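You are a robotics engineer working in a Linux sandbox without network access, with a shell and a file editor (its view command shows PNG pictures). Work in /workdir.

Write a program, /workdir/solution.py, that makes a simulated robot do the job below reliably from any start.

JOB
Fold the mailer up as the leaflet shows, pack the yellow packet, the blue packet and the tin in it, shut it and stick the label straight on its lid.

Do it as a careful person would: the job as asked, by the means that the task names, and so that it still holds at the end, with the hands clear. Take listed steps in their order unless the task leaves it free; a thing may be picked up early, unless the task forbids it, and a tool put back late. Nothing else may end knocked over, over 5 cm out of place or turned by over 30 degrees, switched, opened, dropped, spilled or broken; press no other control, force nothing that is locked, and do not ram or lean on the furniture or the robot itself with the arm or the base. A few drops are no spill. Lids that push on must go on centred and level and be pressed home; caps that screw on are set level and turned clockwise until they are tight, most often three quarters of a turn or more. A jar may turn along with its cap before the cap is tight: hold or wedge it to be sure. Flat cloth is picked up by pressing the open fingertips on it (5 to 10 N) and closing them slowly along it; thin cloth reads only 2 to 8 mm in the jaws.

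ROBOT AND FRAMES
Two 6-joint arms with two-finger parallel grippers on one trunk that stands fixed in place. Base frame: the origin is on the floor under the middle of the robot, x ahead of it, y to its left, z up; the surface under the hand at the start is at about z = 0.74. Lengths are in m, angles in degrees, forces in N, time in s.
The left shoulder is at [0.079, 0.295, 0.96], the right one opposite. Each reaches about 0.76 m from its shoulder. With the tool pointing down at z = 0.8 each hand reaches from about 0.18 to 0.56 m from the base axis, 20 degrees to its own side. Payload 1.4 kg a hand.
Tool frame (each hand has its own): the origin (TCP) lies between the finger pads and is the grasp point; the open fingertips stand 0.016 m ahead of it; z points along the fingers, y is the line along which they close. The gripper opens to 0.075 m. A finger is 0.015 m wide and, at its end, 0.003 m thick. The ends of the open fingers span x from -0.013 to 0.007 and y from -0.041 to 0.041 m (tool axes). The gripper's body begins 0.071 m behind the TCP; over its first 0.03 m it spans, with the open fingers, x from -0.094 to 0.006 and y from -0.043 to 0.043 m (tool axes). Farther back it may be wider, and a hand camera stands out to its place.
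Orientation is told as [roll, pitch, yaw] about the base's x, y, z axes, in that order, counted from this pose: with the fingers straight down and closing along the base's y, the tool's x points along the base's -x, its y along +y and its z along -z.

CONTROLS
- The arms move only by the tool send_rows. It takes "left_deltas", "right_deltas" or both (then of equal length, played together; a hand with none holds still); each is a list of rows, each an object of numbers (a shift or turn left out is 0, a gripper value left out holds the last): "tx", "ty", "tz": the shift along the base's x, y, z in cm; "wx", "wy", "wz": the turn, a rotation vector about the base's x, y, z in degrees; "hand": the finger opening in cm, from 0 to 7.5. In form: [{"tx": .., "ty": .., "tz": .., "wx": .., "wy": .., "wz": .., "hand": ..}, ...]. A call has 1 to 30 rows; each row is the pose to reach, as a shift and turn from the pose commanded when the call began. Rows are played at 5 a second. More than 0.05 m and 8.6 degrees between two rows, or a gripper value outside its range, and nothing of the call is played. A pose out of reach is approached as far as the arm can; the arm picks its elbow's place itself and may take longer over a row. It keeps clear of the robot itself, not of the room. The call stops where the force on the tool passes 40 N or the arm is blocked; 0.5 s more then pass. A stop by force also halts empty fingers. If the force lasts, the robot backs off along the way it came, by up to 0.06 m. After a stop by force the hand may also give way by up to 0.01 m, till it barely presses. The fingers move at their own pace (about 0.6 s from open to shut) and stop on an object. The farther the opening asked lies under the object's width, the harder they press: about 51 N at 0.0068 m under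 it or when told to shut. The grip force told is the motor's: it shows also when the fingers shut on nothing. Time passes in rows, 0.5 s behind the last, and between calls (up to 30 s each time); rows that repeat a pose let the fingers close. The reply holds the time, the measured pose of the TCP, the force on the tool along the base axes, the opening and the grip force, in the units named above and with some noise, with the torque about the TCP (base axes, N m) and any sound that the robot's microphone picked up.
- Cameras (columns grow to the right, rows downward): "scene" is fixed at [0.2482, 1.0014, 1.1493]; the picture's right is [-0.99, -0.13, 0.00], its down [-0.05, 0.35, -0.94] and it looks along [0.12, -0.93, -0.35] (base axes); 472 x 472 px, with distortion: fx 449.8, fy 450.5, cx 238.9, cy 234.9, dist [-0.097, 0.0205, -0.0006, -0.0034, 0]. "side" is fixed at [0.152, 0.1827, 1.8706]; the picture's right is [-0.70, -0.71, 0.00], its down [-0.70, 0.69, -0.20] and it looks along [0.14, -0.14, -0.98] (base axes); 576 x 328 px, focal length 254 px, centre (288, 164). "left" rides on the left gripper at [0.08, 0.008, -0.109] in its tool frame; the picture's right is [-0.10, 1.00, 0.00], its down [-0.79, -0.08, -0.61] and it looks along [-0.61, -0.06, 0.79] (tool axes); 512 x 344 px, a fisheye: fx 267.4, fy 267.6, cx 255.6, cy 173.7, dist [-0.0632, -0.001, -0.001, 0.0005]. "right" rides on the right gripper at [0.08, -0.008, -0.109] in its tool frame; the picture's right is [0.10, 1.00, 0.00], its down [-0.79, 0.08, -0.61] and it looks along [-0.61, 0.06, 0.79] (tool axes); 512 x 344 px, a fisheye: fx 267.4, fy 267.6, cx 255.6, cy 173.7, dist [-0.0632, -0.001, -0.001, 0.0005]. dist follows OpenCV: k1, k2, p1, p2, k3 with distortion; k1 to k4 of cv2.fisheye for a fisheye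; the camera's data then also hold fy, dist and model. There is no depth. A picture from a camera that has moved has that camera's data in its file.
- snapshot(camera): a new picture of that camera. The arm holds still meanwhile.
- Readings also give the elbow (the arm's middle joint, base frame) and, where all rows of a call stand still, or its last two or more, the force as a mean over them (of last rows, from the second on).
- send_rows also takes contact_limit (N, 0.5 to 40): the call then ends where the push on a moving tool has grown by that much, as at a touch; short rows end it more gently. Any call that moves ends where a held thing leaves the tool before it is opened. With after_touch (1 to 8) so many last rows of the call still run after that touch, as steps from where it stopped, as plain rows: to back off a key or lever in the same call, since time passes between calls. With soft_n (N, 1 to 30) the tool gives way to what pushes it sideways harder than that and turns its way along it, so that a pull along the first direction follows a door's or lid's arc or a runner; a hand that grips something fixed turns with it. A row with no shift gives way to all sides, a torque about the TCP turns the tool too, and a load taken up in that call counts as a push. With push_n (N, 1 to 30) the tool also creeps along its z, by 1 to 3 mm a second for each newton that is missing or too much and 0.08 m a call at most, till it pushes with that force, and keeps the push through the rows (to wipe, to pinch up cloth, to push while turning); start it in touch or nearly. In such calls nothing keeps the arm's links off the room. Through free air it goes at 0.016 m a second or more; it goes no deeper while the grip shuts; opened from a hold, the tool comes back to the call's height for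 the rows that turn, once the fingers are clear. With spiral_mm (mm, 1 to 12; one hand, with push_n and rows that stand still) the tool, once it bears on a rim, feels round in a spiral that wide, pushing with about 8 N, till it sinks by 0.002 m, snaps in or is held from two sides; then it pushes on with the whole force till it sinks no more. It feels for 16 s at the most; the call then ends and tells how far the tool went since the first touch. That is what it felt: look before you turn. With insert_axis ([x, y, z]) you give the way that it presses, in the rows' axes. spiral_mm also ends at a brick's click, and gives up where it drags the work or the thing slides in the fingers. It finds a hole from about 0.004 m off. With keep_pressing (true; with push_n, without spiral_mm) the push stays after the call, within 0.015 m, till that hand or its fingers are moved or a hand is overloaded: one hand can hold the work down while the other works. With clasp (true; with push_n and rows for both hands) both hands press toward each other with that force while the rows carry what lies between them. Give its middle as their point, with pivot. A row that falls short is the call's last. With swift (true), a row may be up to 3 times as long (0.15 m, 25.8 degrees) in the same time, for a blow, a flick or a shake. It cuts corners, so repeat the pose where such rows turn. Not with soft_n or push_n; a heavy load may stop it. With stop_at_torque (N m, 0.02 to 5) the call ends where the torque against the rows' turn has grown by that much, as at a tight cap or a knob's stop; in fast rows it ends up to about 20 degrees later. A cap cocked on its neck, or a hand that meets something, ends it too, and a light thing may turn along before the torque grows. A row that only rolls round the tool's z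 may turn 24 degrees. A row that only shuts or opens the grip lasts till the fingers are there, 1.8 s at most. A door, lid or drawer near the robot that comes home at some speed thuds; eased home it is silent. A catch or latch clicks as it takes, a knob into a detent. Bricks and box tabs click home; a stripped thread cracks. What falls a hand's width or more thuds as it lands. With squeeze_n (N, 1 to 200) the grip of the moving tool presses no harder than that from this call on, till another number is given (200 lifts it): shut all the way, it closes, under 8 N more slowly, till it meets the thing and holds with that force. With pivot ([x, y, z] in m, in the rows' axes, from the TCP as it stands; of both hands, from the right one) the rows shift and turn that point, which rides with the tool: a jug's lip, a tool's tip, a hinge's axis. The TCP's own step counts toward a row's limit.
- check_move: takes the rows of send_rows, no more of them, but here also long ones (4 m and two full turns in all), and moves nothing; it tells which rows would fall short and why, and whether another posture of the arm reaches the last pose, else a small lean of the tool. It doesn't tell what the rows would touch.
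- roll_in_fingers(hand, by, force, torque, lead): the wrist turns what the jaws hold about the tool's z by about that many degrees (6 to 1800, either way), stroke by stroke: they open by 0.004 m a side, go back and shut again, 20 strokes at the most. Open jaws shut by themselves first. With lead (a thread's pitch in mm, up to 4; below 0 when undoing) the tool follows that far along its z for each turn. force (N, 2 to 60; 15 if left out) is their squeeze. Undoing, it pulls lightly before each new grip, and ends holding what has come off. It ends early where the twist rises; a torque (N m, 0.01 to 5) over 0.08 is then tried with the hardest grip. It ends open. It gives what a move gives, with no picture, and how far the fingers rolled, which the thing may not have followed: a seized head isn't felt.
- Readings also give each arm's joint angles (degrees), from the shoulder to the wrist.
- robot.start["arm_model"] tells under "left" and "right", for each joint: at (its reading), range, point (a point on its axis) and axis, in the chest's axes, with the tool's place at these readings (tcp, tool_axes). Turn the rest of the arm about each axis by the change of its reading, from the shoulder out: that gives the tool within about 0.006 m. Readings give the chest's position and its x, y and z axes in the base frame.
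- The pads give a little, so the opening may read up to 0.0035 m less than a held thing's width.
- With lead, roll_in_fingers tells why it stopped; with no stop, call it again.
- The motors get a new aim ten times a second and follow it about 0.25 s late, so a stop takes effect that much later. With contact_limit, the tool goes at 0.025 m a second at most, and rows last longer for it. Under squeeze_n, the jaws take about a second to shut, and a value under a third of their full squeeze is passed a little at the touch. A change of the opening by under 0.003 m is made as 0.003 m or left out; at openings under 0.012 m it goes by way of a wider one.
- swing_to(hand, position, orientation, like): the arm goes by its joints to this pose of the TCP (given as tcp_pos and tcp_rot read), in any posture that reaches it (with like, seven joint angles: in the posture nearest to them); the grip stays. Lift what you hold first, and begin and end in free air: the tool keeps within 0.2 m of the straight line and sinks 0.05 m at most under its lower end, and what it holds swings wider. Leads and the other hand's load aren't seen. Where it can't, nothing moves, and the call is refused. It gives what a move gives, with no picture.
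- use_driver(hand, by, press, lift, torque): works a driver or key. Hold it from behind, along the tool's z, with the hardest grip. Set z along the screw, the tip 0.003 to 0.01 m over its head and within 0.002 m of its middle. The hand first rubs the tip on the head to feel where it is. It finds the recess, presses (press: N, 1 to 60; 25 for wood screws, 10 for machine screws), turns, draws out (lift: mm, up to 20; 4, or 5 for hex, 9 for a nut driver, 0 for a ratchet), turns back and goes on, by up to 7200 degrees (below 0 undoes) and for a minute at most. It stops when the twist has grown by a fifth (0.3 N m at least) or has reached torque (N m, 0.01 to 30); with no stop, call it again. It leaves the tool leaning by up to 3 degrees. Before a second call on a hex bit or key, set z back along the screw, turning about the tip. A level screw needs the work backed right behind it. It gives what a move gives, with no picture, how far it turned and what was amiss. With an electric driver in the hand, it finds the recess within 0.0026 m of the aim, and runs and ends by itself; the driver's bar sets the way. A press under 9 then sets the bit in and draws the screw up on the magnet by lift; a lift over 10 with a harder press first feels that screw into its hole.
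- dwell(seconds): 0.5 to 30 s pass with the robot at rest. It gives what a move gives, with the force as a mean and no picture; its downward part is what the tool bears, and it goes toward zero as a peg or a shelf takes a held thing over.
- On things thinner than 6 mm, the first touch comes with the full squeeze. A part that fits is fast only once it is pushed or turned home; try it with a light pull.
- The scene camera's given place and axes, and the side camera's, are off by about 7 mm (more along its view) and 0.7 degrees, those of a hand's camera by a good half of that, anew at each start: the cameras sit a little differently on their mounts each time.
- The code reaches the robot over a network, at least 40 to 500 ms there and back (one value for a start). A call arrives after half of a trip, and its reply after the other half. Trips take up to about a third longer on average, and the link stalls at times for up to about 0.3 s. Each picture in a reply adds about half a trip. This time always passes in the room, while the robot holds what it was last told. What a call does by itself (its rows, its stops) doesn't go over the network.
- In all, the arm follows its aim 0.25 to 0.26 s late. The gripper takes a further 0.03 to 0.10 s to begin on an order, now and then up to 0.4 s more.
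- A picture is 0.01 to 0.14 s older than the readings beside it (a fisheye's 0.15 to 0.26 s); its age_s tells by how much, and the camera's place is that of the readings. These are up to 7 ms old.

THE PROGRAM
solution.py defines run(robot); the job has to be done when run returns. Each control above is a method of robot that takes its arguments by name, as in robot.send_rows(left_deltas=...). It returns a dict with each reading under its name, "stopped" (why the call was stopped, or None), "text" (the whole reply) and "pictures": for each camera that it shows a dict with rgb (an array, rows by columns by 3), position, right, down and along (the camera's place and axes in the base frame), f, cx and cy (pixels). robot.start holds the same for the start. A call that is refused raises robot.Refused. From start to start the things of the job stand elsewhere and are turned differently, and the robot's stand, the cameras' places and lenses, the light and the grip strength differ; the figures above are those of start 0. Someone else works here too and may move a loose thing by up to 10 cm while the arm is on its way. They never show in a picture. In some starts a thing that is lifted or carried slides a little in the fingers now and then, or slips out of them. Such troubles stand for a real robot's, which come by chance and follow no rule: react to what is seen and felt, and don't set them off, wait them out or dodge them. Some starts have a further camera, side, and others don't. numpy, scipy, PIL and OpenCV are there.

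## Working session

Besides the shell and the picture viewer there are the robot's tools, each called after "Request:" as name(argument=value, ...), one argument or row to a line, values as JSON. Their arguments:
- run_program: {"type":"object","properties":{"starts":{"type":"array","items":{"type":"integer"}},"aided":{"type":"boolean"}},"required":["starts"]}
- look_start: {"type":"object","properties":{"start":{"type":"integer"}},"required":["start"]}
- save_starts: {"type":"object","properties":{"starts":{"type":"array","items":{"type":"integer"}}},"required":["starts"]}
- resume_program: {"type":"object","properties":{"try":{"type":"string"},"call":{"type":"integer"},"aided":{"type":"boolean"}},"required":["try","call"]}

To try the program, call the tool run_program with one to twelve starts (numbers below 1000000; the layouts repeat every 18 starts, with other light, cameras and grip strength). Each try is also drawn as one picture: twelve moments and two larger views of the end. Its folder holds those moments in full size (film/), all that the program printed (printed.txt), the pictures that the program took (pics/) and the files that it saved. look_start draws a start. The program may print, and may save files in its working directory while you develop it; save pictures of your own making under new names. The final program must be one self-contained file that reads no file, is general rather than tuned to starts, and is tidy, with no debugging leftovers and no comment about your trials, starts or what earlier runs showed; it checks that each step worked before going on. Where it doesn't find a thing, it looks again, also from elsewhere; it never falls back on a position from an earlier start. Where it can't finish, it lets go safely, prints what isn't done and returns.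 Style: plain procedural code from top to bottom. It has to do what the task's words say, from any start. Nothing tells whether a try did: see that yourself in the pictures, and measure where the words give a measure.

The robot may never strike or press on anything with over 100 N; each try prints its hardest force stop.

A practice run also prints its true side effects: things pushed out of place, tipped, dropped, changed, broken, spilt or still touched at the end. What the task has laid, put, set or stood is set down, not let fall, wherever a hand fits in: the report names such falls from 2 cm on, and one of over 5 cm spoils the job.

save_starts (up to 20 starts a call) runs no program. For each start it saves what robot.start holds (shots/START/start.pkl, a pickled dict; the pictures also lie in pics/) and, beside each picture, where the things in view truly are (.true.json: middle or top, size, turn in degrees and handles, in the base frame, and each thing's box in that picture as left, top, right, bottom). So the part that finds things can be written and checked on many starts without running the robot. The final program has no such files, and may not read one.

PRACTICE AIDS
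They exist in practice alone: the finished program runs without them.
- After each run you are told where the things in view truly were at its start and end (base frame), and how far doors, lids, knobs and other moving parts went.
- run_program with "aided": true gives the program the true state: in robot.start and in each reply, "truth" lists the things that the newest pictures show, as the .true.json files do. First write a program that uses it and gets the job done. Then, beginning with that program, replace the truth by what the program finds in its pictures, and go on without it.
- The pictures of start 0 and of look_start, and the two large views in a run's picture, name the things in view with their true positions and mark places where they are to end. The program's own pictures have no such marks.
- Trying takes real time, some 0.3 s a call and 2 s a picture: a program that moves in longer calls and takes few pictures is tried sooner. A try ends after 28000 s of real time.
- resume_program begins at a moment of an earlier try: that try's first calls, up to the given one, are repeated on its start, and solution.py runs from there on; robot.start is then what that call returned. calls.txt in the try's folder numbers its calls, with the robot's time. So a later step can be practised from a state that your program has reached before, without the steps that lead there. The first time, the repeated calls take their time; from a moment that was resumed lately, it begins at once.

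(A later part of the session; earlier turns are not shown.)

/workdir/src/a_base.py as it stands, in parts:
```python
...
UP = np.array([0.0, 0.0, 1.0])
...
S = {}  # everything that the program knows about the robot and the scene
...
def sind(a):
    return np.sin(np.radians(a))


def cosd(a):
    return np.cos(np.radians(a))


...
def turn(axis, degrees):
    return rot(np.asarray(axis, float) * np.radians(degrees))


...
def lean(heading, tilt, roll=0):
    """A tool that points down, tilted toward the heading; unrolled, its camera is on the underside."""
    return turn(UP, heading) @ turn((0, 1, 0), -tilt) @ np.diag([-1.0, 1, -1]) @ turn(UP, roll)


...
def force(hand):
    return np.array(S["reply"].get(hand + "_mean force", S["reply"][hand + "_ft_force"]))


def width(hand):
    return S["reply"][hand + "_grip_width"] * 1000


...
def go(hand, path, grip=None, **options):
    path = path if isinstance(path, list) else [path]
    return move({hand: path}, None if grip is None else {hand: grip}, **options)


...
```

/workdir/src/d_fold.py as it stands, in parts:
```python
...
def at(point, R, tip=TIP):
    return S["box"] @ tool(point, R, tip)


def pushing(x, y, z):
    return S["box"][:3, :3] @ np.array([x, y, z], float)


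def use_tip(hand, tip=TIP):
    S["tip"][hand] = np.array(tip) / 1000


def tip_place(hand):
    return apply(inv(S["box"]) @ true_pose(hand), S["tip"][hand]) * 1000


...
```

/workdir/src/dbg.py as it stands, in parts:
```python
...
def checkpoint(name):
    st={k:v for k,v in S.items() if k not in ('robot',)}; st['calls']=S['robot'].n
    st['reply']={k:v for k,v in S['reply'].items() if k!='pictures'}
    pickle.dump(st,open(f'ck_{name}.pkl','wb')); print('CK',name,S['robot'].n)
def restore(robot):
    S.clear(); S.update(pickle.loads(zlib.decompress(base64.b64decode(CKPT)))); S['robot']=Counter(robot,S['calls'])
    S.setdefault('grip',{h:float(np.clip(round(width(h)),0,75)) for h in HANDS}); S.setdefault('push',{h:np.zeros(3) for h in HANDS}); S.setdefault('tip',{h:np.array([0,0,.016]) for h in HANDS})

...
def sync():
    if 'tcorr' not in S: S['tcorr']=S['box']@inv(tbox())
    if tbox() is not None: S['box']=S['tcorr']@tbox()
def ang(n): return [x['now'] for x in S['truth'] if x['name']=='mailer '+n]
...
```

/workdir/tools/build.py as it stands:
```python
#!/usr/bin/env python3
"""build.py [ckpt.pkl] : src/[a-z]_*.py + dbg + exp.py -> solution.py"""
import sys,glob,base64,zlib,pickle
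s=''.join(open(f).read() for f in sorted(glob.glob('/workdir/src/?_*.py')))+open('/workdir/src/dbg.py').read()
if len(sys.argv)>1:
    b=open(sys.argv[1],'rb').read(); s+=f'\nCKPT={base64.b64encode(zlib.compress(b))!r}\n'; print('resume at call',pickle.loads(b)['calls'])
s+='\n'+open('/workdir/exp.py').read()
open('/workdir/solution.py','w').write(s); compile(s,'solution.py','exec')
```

Request:
resume_program(
  try="044_start5",
  call=153,
  aided=true,
)

```text
start 5: the program ran to its end; ended at 418 s after 11 calls; force stops 0; side effects: refill lid is still touched; refill flap is still touched; refill left dust is still touched; picture: runs/047_start5/film.png
truly, at the start (base frame, m): mailer middle [0.397, -0.002, 0.741], turned 6.0 degrees; packet middle [0.563, 0.312, 0.748], turned 127.0 degrees; mailer inside top [0.397, 0.002, 0.743], turned 6.0 degrees; packet middle [0.331, 0.41, 0.748], turned 55.0 degrees; tin middle [0.487, 0.504, 0.748], turned 121.0 degrees; label middle [0.266, -0.317, 0.815], turned -97.0 degrees; label feeder middle [0.304, -0.322, 0.777], turned -97.0 degrees; mailer tuck flap middle [0.369, 0.261, 0.741], turned to -0.0 degrees (shut 90.0, open 0.0); mailer left lid wing middle [0.272, 0.164, 0.741], turned to 0.0 degrees (shut 90.0, open 0.0); mailer lid middle [0.378, 0.176, 0.741], turned to -0.0 degrees (shut 90.0, open 0.0); mailer left back ear middle [0.277, 0.074, 0.741], turned to 0.0 degrees (shut 90.0, open 0.0); mailer back wall middle [0.388, 0.088, 0.741], turned to -0.0 degrees (shut 90.0, open 0.0); mailer right lid wing middle [0.484, 0.187, 0.741], turned to 0.0 degrees (shut 90.0, open 0.0); mailer right back ear middle [0.499, 0.098, 0.741], turned to 0.0 degrees (shut 90.0, open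 0.0); mailer left outer wall middle [0.27, -0.016, 0.741], turned to -0.0 degrees (shut 90.0, open 0.0); mailer left front ear middle [0.296, -0.103, 0.741], turned to -0.0 degrees (shut 90.0, open 0.0)
truly, at the end (base frame, m): mailer middle [0.415, 0.169, 0.741], turned -80.0 degrees; packet middle [0.563, 0.312, 0.748], turned 127.0 degrees; mailer inside top [0.419, 0.169, 0.743], turned -80.0 degrees; packet middle [0.32, 0.433, 0.748], turned 40.0 degrees; tin middle [0.487, 0.504, 0.748], turned 121.0 degrees; label middle [0.266, -0.317, 0.815], turned -97.0 degrees; mailer right outer wall middle [0.431, 0.079, 0.778], turned to 89.9 degrees (shut 90.0, open 0.0); mailer right inner wall middle [0.429, 0.087, 0.781], turned to 108.8 degrees (shut 90.0, open 0.0); mailer right back ear middle [0.459, 0.087, 0.776], turned to 89.5 degrees (shut 90.0, open 0.0); mailer right wall top middle [0.43, 0.082, 0.816], turned to 69.4 degrees (shut 90.0, open 0.0); mailer right front ear middle [0.396, 0.077, 0.779], turned to 89.5 degrees (shut 90.0, open 0.0); mailer left lid wing middle [0.449, 0.283, 0.866], turned to -0.3 degrees (shut 90.0, open 0.0); mailer tuck flap middle [0.464, 0.177, 0.952], turned to 0.8 degrees (shut 90.0, open 0.0); mailer lid middle [0.467, 0.177, 0.867], turned to 1.0 degrees (shut 90.0, open 0.0); mailer right lid wing middle [0.484, 0.072, 0.866], turned to 0.0 degrees (shut 90.0, open 0.0); mailer back wall middle [0.468, 0.178, 0.778], turned to 90.6 degrees (shut 90.0, open 0.0)
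truly, parts that move: mailer tuck flap turns from 90 (shut) to 0 (open) degrees: -0 at the start, -0 to 0.8 on the way, 0.8 at the end; mailer left lid wing turns from 90 (shut) to 0 (open) degrees: 0 at the start, -0.3 to 0 on the way, -0.3 at the end; mailer lid turns from 90 (shut) to 0 (open) degrees: -0 at the start, -0 to 1 on the way, 1 at the end; mailer left back ear turns from 90 (shut) to 0 (open) degrees: 0 at the start, 0 to 0 on the way, 0 at the end; mailer back wall turns from 90 (shut) to 0 (open) degrees: -0 at the start, -0 to 90.7 on the way, 90.6 at the end; mailer right lid wing turns from 90 (shut) to 0 (open) degrees: 0 at the start, 0 to 0 on the way, 0 at the end; mailer right back ear turns from 90 (shut) to 0 (open) degrees: 0 at the start, 0 to 89.5 on the way, 89.5 at the end; mailer left outer wall turns from 90 (shut) to 0 (open) degrees: -0 at the start, -0 to -0 on the way, -0 at the end
in t400.2 w25.5 [89.9, 69.4, 108.9] X 82.43 z 3.05 [-2. -2.  0.] [80. 20. 32.]
push 1 t401.9 w25.6 [89.9, 69.3, 108.9] X 82.31 z 3.06 [ 1.  3. -0.] [84. 20. 30.]
push 2 t403.5 w25.7 [89.9, 69.3, 108.9] X 82.31 z 3.06 [ 0.  3. -1.] [85. 20. 30.]
touch t405.7 w25.6 [89.9, 69.3, 108.9] X 82.31 z 3.06 [-1.  1.  1.] [84. 21. 28.]
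press 5 t407.6 w25.6 [89.9, 69.3, 109.0] X 82.44 z 3.06 [-1.  2.  5.] [84. 18. 21.]
press 10 t409.4 w25.5 [89.9, 69.4, 108.9] X 82.43 z 3.05 [-2.  2. 10.] [85. 17. 20.]
press 16 t411.6 w25.4 [89.9, 69.5, 108.8] X 82.43 z 3.04 [-3.  2. 15.] [86. 16. 17.]
press 22 t413.7 w25.2 [89.9, 69.6, 108.7] X 82.42 z 3.03 [-3.  3. 21.] [87. 13. 14.]
off t416.6 w25.5 [89.9, 69.5, 108.8] X 82.43 z 3.04 [ 0.  0. -0.] [82. 19. 24.]
CK palm 163
open t418.1 w30.5 [89.9, 69.4, 108.8] X 82.30 z 3.05 [ 0.  0. -1.] [77. 16. 33.]
```

```bash
cd /workdir && cat > exp.py <<'E'
def run(robot):
    restore(robot); robot=S['robot']; sync(); sg=1; hand='right'
    def facing(tilt, back=0):
        return turn((1, 0, 0), back) @ lean(90 + 90 * sg, tilt, 90 * sg)
    def sh2(t):
        a=[ang('right '+n)[0] if ang('right '+n) else np.nan for n in('outer wall','wall top','inner wall')]; c=np.cumsum(a)
        print(t,'t%.1f w%.1f'%(S['reply']['clock'],width(hand)),a,'X %.2f z %.2f'%(90.8+cosd(c)@[73.08,6.6,73.9],1.5+sind(c)@[73.08,6.6,73.9]),force(hand).round(),tip_place(hand).round())
    go('left',(S['aim']['left'],-5*UP))
    use_tip(hand)
    go(hand,at((87.5,17,30),facing(0,40)),14,step=.005,squeeze_n=200); sh2('in')
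    for t in (5,8,11):
        go(hand,at((87.5+t*.5,17,30),facing(-t,40)),twist=2); sh2('tilt %d'%t)
    T=at((93,17,23),facing(-11,40))
    go(hand,T,step=.002); sh2('touch')
    use_tip(hand,(6,0,-66))
    for f in (5,10,16,22):
        go(hand,(T,pushing(0,0,-f)),rest=3); sh2('press %d'%f)
    go(hand,T); sh2('off'); checkpoint('palm')
    go(hand,at((87.5,17,35),facing(0,40)),30); sh2('open')
E
python3 tools/build.py runs/044_start5/ck_off.pkl
```

```text
resume at call 153
```

Request:
resume_program(
  try="044_start5",
  call=153,
  aided=true,
)

```text
start 5: the program ran to its end; ended at 420 s after 12 calls; force stops 0; side effects: refill lid is still touched; refill flap is still touched; refill left dust is still touched; picture: runs/048_start5/film.png
truly, at the start (base frame, m): mailer middle [0.397, -0.002, 0.741], turned 6.0 degrees; packet middle [0.563, 0.312, 0.748], turned 127.0 degrees; mailer inside top [0.397, 0.002, 0.743], turned 6.0 degrees; packet middle [0.331, 0.41, 0.748], turned 55.0 degrees; tin middle [0.487, 0.504, 0.748], turned 121.0 degrees; label middle [0.266, -0.317, 0.815], turned -97.0 degrees; label feeder middle [0.304, -0.322, 0.777], turned -97.0 degrees; mailer tuck flap middle [0.369, 0.261, 0.741], turned to -0.0 degrees (shut 90.0, open 0.0); mailer left lid wing middle [0.272, 0.164, 0.741], turned to 0.0 degrees (shut 90.0, open 0.0); mailer lid middle [0.378, 0.176, 0.741], turned to -0.0 degrees (shut 90.0, open 0.0); mailer left back ear middle [0.277, 0.074, 0.741], turned to 0.0 degrees (shut 90.0, open 0.0); mailer back wall middle [0.388, 0.088, 0.741], turned to -0.0 degrees (shut 90.0, open 0.0); mailer right lid wing middle [0.484, 0.187, 0.741], turned to 0.0 degrees (shut 90.0,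 open 0.0); mailer right back ear middle [0.499, 0.098, 0.741], turned to 0.0 degrees (shut 90.0, open 0.0); mailer left outer wall middle [0.27, -0.016, 0.741], turned to -0.0 degrees (shut 90.0, open 0.0); mailer left front ear middle [0.296, -0.103, 0.741], turned to -0.0 degrees (shut 90.0, open 0.0)
truly, at the end (base frame, m): mailer middle [0.416, 0.172, 0.742], turned -81.0 degrees; packet middle [0.563, 0.312, 0.748], turned 127.0 degrees; mailer inside top [0.42, 0.173, 0.743], turned -81.0 degrees; packet middle [0.32, 0.433, 0.748], turned 40.0 degrees; tin middle [0.487, 0.504, 0.748], turned 121.0 degrees; label middle [0.266, -0.317, 0.815], turned -97.0 degrees; mailer right outer wall middle [0.43, 0.082, 0.778], turned to 89.8 degrees (shut 90.0, open 0.0); mailer right inner wall middle [0.429, 0.089, 0.78], turned to 105.5 degrees (shut 90.0, open 0.0); mailer right back ear middle [0.46, 0.09, 0.777], turned to 89.5 degrees (shut 90.0, open 0.0); mailer right wall top middle [0.429, 0.085, 0.816], turned to 73.7 degrees (shut 90.0, open 0.0); mailer right front ear middle [0.395, 0.08, 0.779], turned to 89.5 degrees (shut 90.0, open 0.0); mailer left lid wing middle [0.451, 0.285, 0.866], turned to 0.3 degrees (shut 90.0, open 0.0); mailer tuck flap middle [0.464, 0.179, 0.952], turned to 0.8 degrees (shut 90.0, open 0.0); mailer lid middle [0.468, 0.18, 0.867], turned to 3.7 degrees (shut 90.0, open 0.0); mailer right lid wing middle [0.485, 0.075, 0.866], turned to 0.0 degrees (shut 90.0, open 0.0); mailer back wall middle [0.47, 0.18, 0.778], turned to 89.0 degrees (shut 90.0, open 0.0)
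truly, parts that move: mailer tuck flap turns from 90 (shut) to 0 (open) degrees: -0 at the start, -0 to 0.8 on the way, 0.8 at the end; mailer left lid wing turns from 90 (shut) to 0 (open) degrees: 0 at the start, -0.3 to 0.5 on the way, 0.3 at the end; mailer lid turns from 90 (shut) to 0 (open) degrees: -0 at the start, -0 to 4 on the way, 3.7 at the end; mailer left back ear turns from 90 (shut) to 0 (open) degrees: 0 at the start, 0 to 0 on the way, 0 at the end; mailer back wall turns from 90 (shut) to 0 (open) degrees: -0 at the start, -0 to 90.6 on the way, 89 at the end; mailer right lid wing turns from 90 (shut) to 0 (open) degrees: 0 at the start, 0 to 0 on the way, 0 at the end; mailer right back ear turns from 90 (shut) to 0 (open) degrees: 0 at the start, 0 to 90 on the way, 89.5 at the end; mailer left outer wall turns from 90 (shut) to 0 (open) degrees: -0 at the start, -0 to -0 on the way, -0 at the end
in t400.0 w14.5 [89.9, 69.4, 108.9] X 82.43 z 3.05 [-2. -2.  1.] [88. 19. 32.]
tilt 5 t401.9 w14.5 [89.8, 69.2, 107.3] X 80.12 z 3.20 [-0.  0.  0.] [87. 19. 33.]
tilt 8 t403.6 w13.3 [90.3, 68.7, 111.2] X 84.51 z 3.04 [-2. -3.  1.] [89. 18. 33.]
tilt 11 t405.4 w14.7 [90.3, 68.8, 111.2] X 84.64 z 3.03 [-3. -6.  1.] [88. 17. 33.]
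touch t407.5 w14.8 [90.3, 68.9, 111.1] X 84.63 z 3.02 [-1. -2.  4.] [88. 17. 33.]
press 5 t409.4 w15.0 [90.3, 69.6, 110.4] X 84.61 z 2.95 [-3. -4.  8.] [ 75. -39.  89.]
press 10 t411.4 w14.9 [90.3, 70.0, 110.0] X 84.59 z 2.90 [-1. -1. 13.] [ 75. -40.  88.]
press 16 t413.3 w15.0 [90.3, 72.6, 107.5] X 84.63 z 2.62 [-1. -2. 17.] [ 74. -41.  85.]
press 22 t415.2 w15.4 [90.3, 74.0, 106.2] X 84.71 z 2.47 [-1. -3. 21.] [ 74. -43.  81.]
off t418.2 w15.4 [90.3, 74.2, 106.0] X 84.70 z 2.45 [-3. -5.  2.] [ 75. -39.  86.]
CK palm 164
open t419.9 w30.4 [89.8, 73.7, 105.5] X 83.44 z 2.57 [ 1.  2. -1.] [ 89. -39.  92.]
```

```bash
cd /workdir; ls; ls src tools runs
```

```text
exp.py
lib0.py
lib1.py
pics
runs
shots
solution.py
src
start0
tmp
tools
runs:
002_start0
003_start3
004_start0
004_start8
005_start8
006_start15
007_start15
008_start15
009_start15
010_start15
011_start15
012_start15
013_start15
014_start15
015_start15
016_start15
017_start3
018_start3
019_start15
020_start15
021_start15
022_start15
023_start15
024_start15
025_start5
026_start5
027_start5
028_start5
029_start5
030_start5
031_start5
032_start5
033_start5
034_start5
035_start5
036_start5
037_start5
038_start5
039_start5
040_start5
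041_start5
042_start5
043_start5
044_start5
045_start5
046_start5
047_start5
048_start5

src:
a_base.py
b_blank.py
c_model.py
d_fold.py
dbg.py

tools:
build.py
design.py
dry.py
fit0.py
fit1.py
geo.py
layouts.py
sheet.py
tracer.py
```

```bash
cd /workdir; cat src/a_base.py src/c_model.py
```

```text
"""Fold a roll-end mailer, pack it, shut it and label it with two arms."""
import cv2
import numpy as np
from scipy.ndimage import map_coordinates
from scipy.optimize import least_squares
from scipy.spatial.transform import Rotation

HANDS = ("left", "right")
SIDE = {"left": -1, "right": 1}
OTHER = {"left": "right", "right": "left"}
TABLE = 0.74
UP = np.array([0.0, 0.0, 1.0])
OPEN = 75
S = {}  # everything that the program knows about the robot and the scene


class Failed(Exception):
    """A step could not be done."""


# ---------------------------------------------------------------- geometry

def sind(a):
    return np.sin(np.radians(a))


def cosd(a):
    return np.cos(np.radians(a))


def wrap(a):
    return (a + 180) % 360 - 180


def unit(v):
    v = np.asarray(v, float)
    return v / np.linalg.norm(v)


def cross(a, b):
    return np.array([a[1] * b[2] - a[2] * b[1], a[2] * b[0] - a[0] * b[2], a[0] * b[1] - a[1] * b[0]])


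def rot(v):
    return cv2.Rodrigues(np.asarray(v, float))[0]


def rotvec(R):
    return Rotation.from_matrix(R).as_rotvec()


def turn(axis, degrees):
    return rot(np.asarray(axis, float) * np.radians(degrees))


def pose(R=np.eye(3), p=(0, 0, 0)):
    T = np.eye(4)
    T[:3, :3], T[:3, 3] = R, p
    return T


def inv(T):
    return pose(T[:3, :3].T, -T[:3, :3].T @ T[:3, 3])


def apply(T, P):
    return np.asarray(P, float) @ T[:3, :3].T + T[:3, 3]


def nudge(x):
    return pose(rot(x[:3]), x[3:6])


def shifted(T, d):
    return pose(T[:3, :3], T[:3, 3] + d)


def on_table(x, y, yaw):
    return pose(turn(UP, yaw), (x, y, TABLE))


def flat(T):
    return np.array([T[0, 3], T[1, 3], np.degrees(np.arctan2(T[1, 0], T[0, 0]))])


def axes(z, x):
    """The rotation whose third axis is z and whose first lies nearest to x."""
    z = unit(z)
    x = unit(np.asarray(x, float) - z * (np.asarray(x, float) @ z))
    return np.stack([x, cross(z, x), z], 1)


def lean(heading, tilt, roll=0):
    """A tool that points down, tilted toward the heading; unrolled, its camera is on the underside."""
    return turn(UP, heading) @ turn((0, 1, 0), -tilt) @ np.diag([-1.0, 1, -1]) @ turn(UP, roll)


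def tool(point, R, tip=(0, 0, 16)):
    """The pose with rotation R that has a point of the tool at the given point (both in mm)."""
    return pose(R, (np.asarray(point, float) - R @ tip) / 1000)


def between(A, B, s):
    return pose(rot(rotvec(B[:3, :3] @ A[:3, :3].T) * s) @ A[:3, :3], A[:3, 3] + (B[:3, 3] - A[:3, 3]) * s)


def gap(A, B):
    """Distance (m) and angle (degrees) between two poses."""
    c = (np.trace(B[:3, :3] @ A[:3, :3].T) - 1) / 2
    return np.linalg.norm(B[:3, 3] - A[:3, 3]), np.degrees(np.arccos(np.clip(c, -1, 1)))


# ---------------------------------------------------------------- arm kinematics

LIMITS = np.radians([[-148, 173], [-88, 118], [2, 175], [-88, 88], [2, 178], [-118, 118]])
UPPER, FORE, WRIST, BEND = 0.264, 0.2522, 0.074, np.radians(-13.76)
TCP = np.array([0.044, 0, 0.1663])


def shoulder(hand):
    return np.array([0.06, -0.3 * SIDE[hand], 0.96])


def chain(hand, q):
    """Shoulder, elbow, wrist and hand joint, the axis of the last but one joint, and the tool's pose."""
    sg = SIDE[hand]
    out = np.array([np.cos(q[0]), sg * np.sin(q[0]), 0])
    lean = np.array([q[1], q[1] + q[2] + BEND, q[1] + q[2] + q[3], q[1] + q[2] + q[3] - np.pi / 2])
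    d = np.outer(np.sin(lean), out) + np.outer(np.cos(lean), UP)
    points = shoulder(hand) + np.cumsum([0.02 * out, UPPER * d[0], FORE * d[1], WRIST * d[2]], 0)
    R = rot(-sg * d[3] * (q[4] - np.pi / 2)) @ np.stack([-d[3], cross(UP, out), d[2]], 1) @ rot(UP * sg * q[5])
    return points, d[3], pose(R, points[3] + R @ TCP)


def fk(hand, q):
    return chain(hand, q)[2]


def jacobian(hand, q, point):
    """Rows: how each joint moves a point that rides with the tool (first three) and turns the tool."""
    points, swing, T = chain(hand, q)
    sg = SIDE[hand]
    level = np.array([-sg * np.sin(q[0]), np.cos(q[0]), 0])
    spins = np.array([sg * UP, level, level, level, -sg * swing, sg * T[:3, 2]])
    return np.c_[np.cross(spins, point - np.vstack([shoulder(hand), points, points[3]])), spins]


def ik(hand, T):
    """Joint angles for a tool pose, and the degrees left to the nearest limit."""
    sg, R = SIDE[hand], T[:3, :3]
    w = T[:3, 3] - R @ TCP - shoulder(hand)
    heading = np.arctan2(w[1], w[0])
    out = np.array([np.cos(heading), np.sin(heading), 0])
    left = cross(UP, out)
    lean = np.arctan2(R[:, 2] @ out, R[2, 2]) % (2 * np.pi)
    u = np.sin(lean) * out + np.cos(lean) * UP
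    a = np.sin(lean) * UP - np.cos(lean) * out
    swing = np.arctan2(R[:, 2] @ left, R[:, 2] @ u)
    roll = np.arctan2(R[:, 0] @ (np.cos(swing) * left - np.sin(swing) * u), -R[:, 0] @ a)
    w = w - WRIST * u - 0.02 * out
    c = (w @ w - UPPER ** 2 - FORE ** 2) / (2 * UPPER * FORE)
    knee = np.arccos(np.clip(c, -1, 1))
    first = np.arctan2(w @ out, w[2]) - np.arctan2(FORE * np.sin(knee), UPPER + FORE * np.cos(knee))
    q = np.array([sg * heading, first, knee - BEND, lean - first - knee + BEND, np.pi / 2 - sg * swing, sg * roll])
    stretch = knee - 0.3 if c < 1 else 0.7 - c
    return q, np.degrees(min((q - LIMITS[:, 0]).min(), (LIMITS[:, 1] - q).min(), stretch))


# ---------------------------------------------------------------- moving

STIFFNESS = np.array([80.0, 80, 80, 10, 10, 10])  # N m per radian
LAG = np.radians([0.2, 0.33, 0.25, 0.25, 0.28, 0.18])  # by which friction keeps each joint behind its aim


def read_pose(hand):
    reply = S["reply"]
    R = Rotation.from_euler("xyz", reply[hand + "_tcp_rot"], degrees=True).as_matrix()
    return pose(R @ np.diag([-1.0, 1, -1]), reply[hand + "_tcp_pos"])


def true_pose(hand, T=None):
    """The tool's pose with the calibrated joint offsets taken into account."""
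    return fk(hand, ik(hand, read_pose(hand) if T is None else T)[0] + S["offset"][hand])


def spare(hand, T):
    q, margin = ik(hand, T)
    q = q - S["offset"][hand]
    return min(margin + 3, np.degrees(min((q - LIMITS[:, 0]).min(), (LIMITS[:, 1] - q).min())))


def force(hand):
    return np.array(S["reply"].get(hand + "_mean force", S["reply"][hand + "_ft_force"]))


def width(hand):
    return S["reply"][hand + "_grip_width"] * 1000


def start_up(robot):
    S.clear()
    S.update(robot=robot, reply=robot.start, white={})
    S["offset"] = {h: np.zeros(6) for h in HANDS}
    S["mount"] = {h: np.zeros(6) for h in HANDS}
    S["slack"] = {h: np.zeros(6) for h in HANDS}
    S["push"] = {h: np.zeros(3) for h in HANDS}
    S["tip"] = {h: np.array([0, 0, 0.016]) for h in HANDS}
    S["grip"] = {h: OPEN for h in HANDS}
    S["sent"] = {h: read_pose(h) for h in HANDS}
    S["aim"] = dict(S["sent"])
    for name, picture in robot.start["pictures"].items():
        S["white"][name] = white_point(picture["rgb"])


def send(commands, options):
    """Play commanded poses and finger openings as rows. False if the robot stopped or fell short."""
    calls = {}
    for hand, poses in commands.items():
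        base, rows = S["sent"][hand], []
        for T, opening in poses:
            values = [*((T[:3, 3] - base[:3, 3]) * 100), *np.degrees(rotvec(T[:3, :3] @ base[:3, :3].T)), opening / 10]
            rows.append(dict(zip(("tx", "ty", "tz", "wx", "wy", "wz", "hand"), map(float, values))))
        calls[hand + "_deltas"] = rows
    reply = S["reply"] = S["robot"].send_rows(**calls, **options)
    done = True
    for hand in HANDS:
        if hand in commands:
            S["sent"][hand] = commands[hand][-1][0]
        if reply["stopped"] or any(key.startswith(hand + " hand out of reach") for key in reply):
            print("#DBG stop", hand, reply["stopped"], [v for k, v in reply.items() if "out of reach" in k])
            S["sent"][hand], S["aim"][hand], S["push"][hand], done = read_pose(hand), true_pose(hand), np.zeros(3), False
    return done


def command(hand, T, push):
    """The pose to ask for so that the tool comes to T and presses there with the force `push`."""
    q = ik(hand, T)[0]
    bend = jacobian(hand, q, apply(T, S["tip"][hand]))[:, :3] @ push / STIFFNESS
    return fk(hand, q - S["offset"][hand] + LAG * S["slack"][hand] + bend)


def move(paths, grips=None, step=0.035, twist=7.0, rest=2, **options):
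    """Lead the hands side by side through their waypoints: a true tool pose, or (pose, force to press with[, opening])."""
    S["grip"].update(grips or {})
    rows = {hand: [(S["aim"][hand], S["push"][hand], S["grip"][hand])] for hand in paths}
    for i in range(max(map(len, paths.values()))):
        legs, count = {}, 1
        for hand, path in paths.items():
            end = path[min(i, len(path) - 1)]
            end = end if isinstance(end, tuple) else (end, np.zeros(3))
            A, f, v, B, g, w = legs[hand] = (*rows[hand][-1], *end, rows[hand][-1][2])[:6]
            d, a = gap(A, B)
            far, round_ = gap(command(hand, A, f), command(hand, B, g))
            count = max(count, int(np.ceil(max(d / step, a / twist, far / 0.04, round_ / 7.2, np.linalg.norm(g - f) / 3) - 1e-3)))
        for hand, (A, f, v, B, g, w) in legs.items():
            rows[hand] += [(between(A, B, s), f + (g - f) * s, v + (w - v) * s) for s in np.arange(1, count + 1) / count]
    commands = {}
    for hand, poses in rows.items():
        before, commands[hand] = ik(hand, poses[0][0])[0], []
        for T, push, opening in poses[1:]:
            q = ik(hand, T)[0]
            if spare(hand, T) < 0:  #DBG
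                print("#DBG limit", hand, np.round(np.degrees(q)))
            S["slack"][hand] = np.clip(S["slack"][hand] + (q - before) / (0.5 * LAG), -1, 1)
            commands[hand].append((command(hand, T, push), opening))
            before = q
        commands[hand] += commands[hand][-1:] * rest
        S["aim"][hand], S["push"][hand], S["grip"][hand] = poses[-1]
    for i in range(0, len(commands[hand]), 30):
        if not send({h: c[i:i + 30] for h, c in commands.items()}, options):
            return False
    return True


def go(hand, path, grip=None, **options):
    path = path if isinstance(path, list) else [path]
    return move({hand: path}, None if grip is None else {hand: grip}, **options)


def joint_path(hand, A, B):
    """Poses on the way from A to B when all joints turn evenly."""
    a, b = ik(hand, A)[0], ik(hand, B)[0]
    count = int(np.degrees(abs(b - a).max()) / 5) + 1
    return [fk(hand, a + (b - a) * (i + 1) / count) for i in range(count)]


# ---------------------------------------------------------------- cameras

def nominal_mount(hand):
    sg = SIDE[hand]
    return pose(axes((-0.609, 0.0597 * sg, 0.791), (0.0975 * sg, 0.9952, 0)), (0.08, -0.008 * sg, -0.1093))


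def white_point(rgb):
    pixels = rgb[::3, ::3].reshape(-1, 3).astype(float) + 1
    tint = pixels / pixels.mean(1, keepdims=True)
    grey = (np.ptp(tint, axis=1) < 0.25) & (pixels.mean(1) > 70)
    return np.median(tint[grey], 0) if grey.sum() > 100 else np.ones(3)


def view_of(name, picture):
    """A picture with its colours balanced and its camera's best known pose."""
    view = dict(picture, name=name)
    view["pose"] = pose(axes(picture["along"], picture["right"]), picture["position"])
    if name in HANDS:
        view["joints"] = ik(name, view["pose"] @ inv(nominal_mount(name)))[0]
        view["pose"] = camera_pose(name, view["joints"], S["offset"][name], S["mount"][name])
    colour = cv2.GaussianBlur(picture["rgb"].astype(np.float32), (0, 0), 0.7) / S["white"][name].astype(np.float32)
    view["light"] = colour.mean(2)
    view["tint"] = colour / (view["light"][..., None] + 6)
    red, green, blue = view["tint"].transpose(2, 0, 1)
    view["pink"] = red - green - 2.5 * np.maximum(green - blue - 0.08, 0)
    return view


def camera_pose(hand, q, offset, mount):
    return fk(hand, q + offset) @ nominal_mount(hand) @ nudge(mount)


def look(name):
    return view_of(name, S["robot"].snapshot(camera=name)["pictures"][name])


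def project(view, P, T=None):
    """Pixels of base-frame points; T stands in for the camera's pose."""
    T = view["pose"] if T is None else T
    x, y, z = np.moveaxis((np.asarray(P) - T[:3, 3]) @ T[:3, :3], -1, 0)
    if view.get("model") == "fisheye":
        r = np.hypot(x, y) + 1e-12
        t = np.minimum(np.arctan2(r, z), 1.7)
        scale = t * np.polyval([*view["dist"][::-1], 1], t * t) / r
        u, v = x * scale, y * scale
    else:
        u, v = np.clip(x / np.maximum(z, 1e-6), -1.5, 1.5), np.clip(y / np.maximum(z, 1e-6), -1.5, 1.5)
        if "dist" in view:
            k1, k2, p1, p2, k3 = view["dist"]
            r2 = u * u + v * v
            scale = np.polyval([k3, k2, k1, 1], r2)
            u, v = u * scale + 2 * p1 * u * v + p2 * (r2 + 2 * u * u), v * scale + p1 * (r2 + 2 * v * v) + 2 * p2 * u * v
    return np.stack([view["f"] * u + view["cx"], view.get("fy", view["f"]) * v + view["cy"]], -1)


def sample(image, pixels, outside=0.0):
    return map_coordinates(image, [pixels[..., 1], pixels[..., 0]], order=1, cval=outside)


# ---------------------------------------------------------------- the mailer's panels

def both_ways(half):
    return half + [(-x, y) for x, y in half[::-1]]


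def mailer_panels():
    """name: (parent, hinge's distance from the middle, way out from the hinge, outline), in mm on the flat blank."""
    panels = {
        "base": (None, 0, (0, 0), both_ways([(90.7, -54), (90.7, 54)])),
        "front": ("base", 54, (0, -1), both_ways([(10, -126), (87.3, -126), (87.3, -54)])),
        "back": ("base", 54, (0, 1), both_ways([(87.3, 54), (87.3, 127)])),
        "lid": ("back", 127, (0, 1), both_ways([(79.3, 127), (79.3, 231.6)])),
        "tuck": ("lid", 231.6, (0, 1), both_ways([(75, 231.6), (75, 278), (72, 287), (65, 294.5), (55, 297.5)]))}
    ear = [(87.3, 56), (137.5, 56), (137.5, 108), (113, 123), (87.3, 124)]
    sided = {
        "front ear": ("front", 87.3, [(x, -y) for x, y in ear[::-1]]),
        "back ear": ("back", 87.3, ear),
        "wing": ("lid", 79.3, [(79.3, 128), (95, 133), (110, 141), (125, 153), (138, 166), (143.5, 175), (143.5, 202), (79.3, 224)]),
        "outer": ("base", 90.7, [(90.7, -55.5), (164, -55.5), (164, 55.5), (90.7, 55.5)]),
        "top": ("outer", 164, [(164, -52), (170.5, -51), (170.5, 51), (164, 52)]),
        "inner": ("top", 170.5, [(170.5, -51), (241.5, -48), (241.5, -37), (244, -36), (244, -19), (241.5, -18), (241.5, 18),
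                                 (244, 19), (244, 36), (241.5, 37), (241.5, 48), (170.5, 51)])}
    for hand, sg in SIDE.items():
        for name, (parent, hinge, outline) in sided.items():
            parent = parent if parent in panels else f"{hand} {parent}"
            panels[f"{hand} {name}"] = (parent, hinge, (sg, 0), [(sg * x, y) for x, y in outline[::sg]])
    return panels


PANELS = mailer_panels()


def folded(angles):
    """For each panel, the pose that takes it from the flat blank to where these hinge angles put it."""
    frames = {None: np.eye(4)}
    for name, (parent, hinge, out, _) in PANELS.items():
        R = turn((out[1], -out[0], 0), angles.get(name, 0))
        point = np.array([out[0] * hinge / 1000, out[1] * hinge / 1000, CARD / 2])
        frames[name] = frames[parent] @ pose(R, point - R @ point)
    return frames
```

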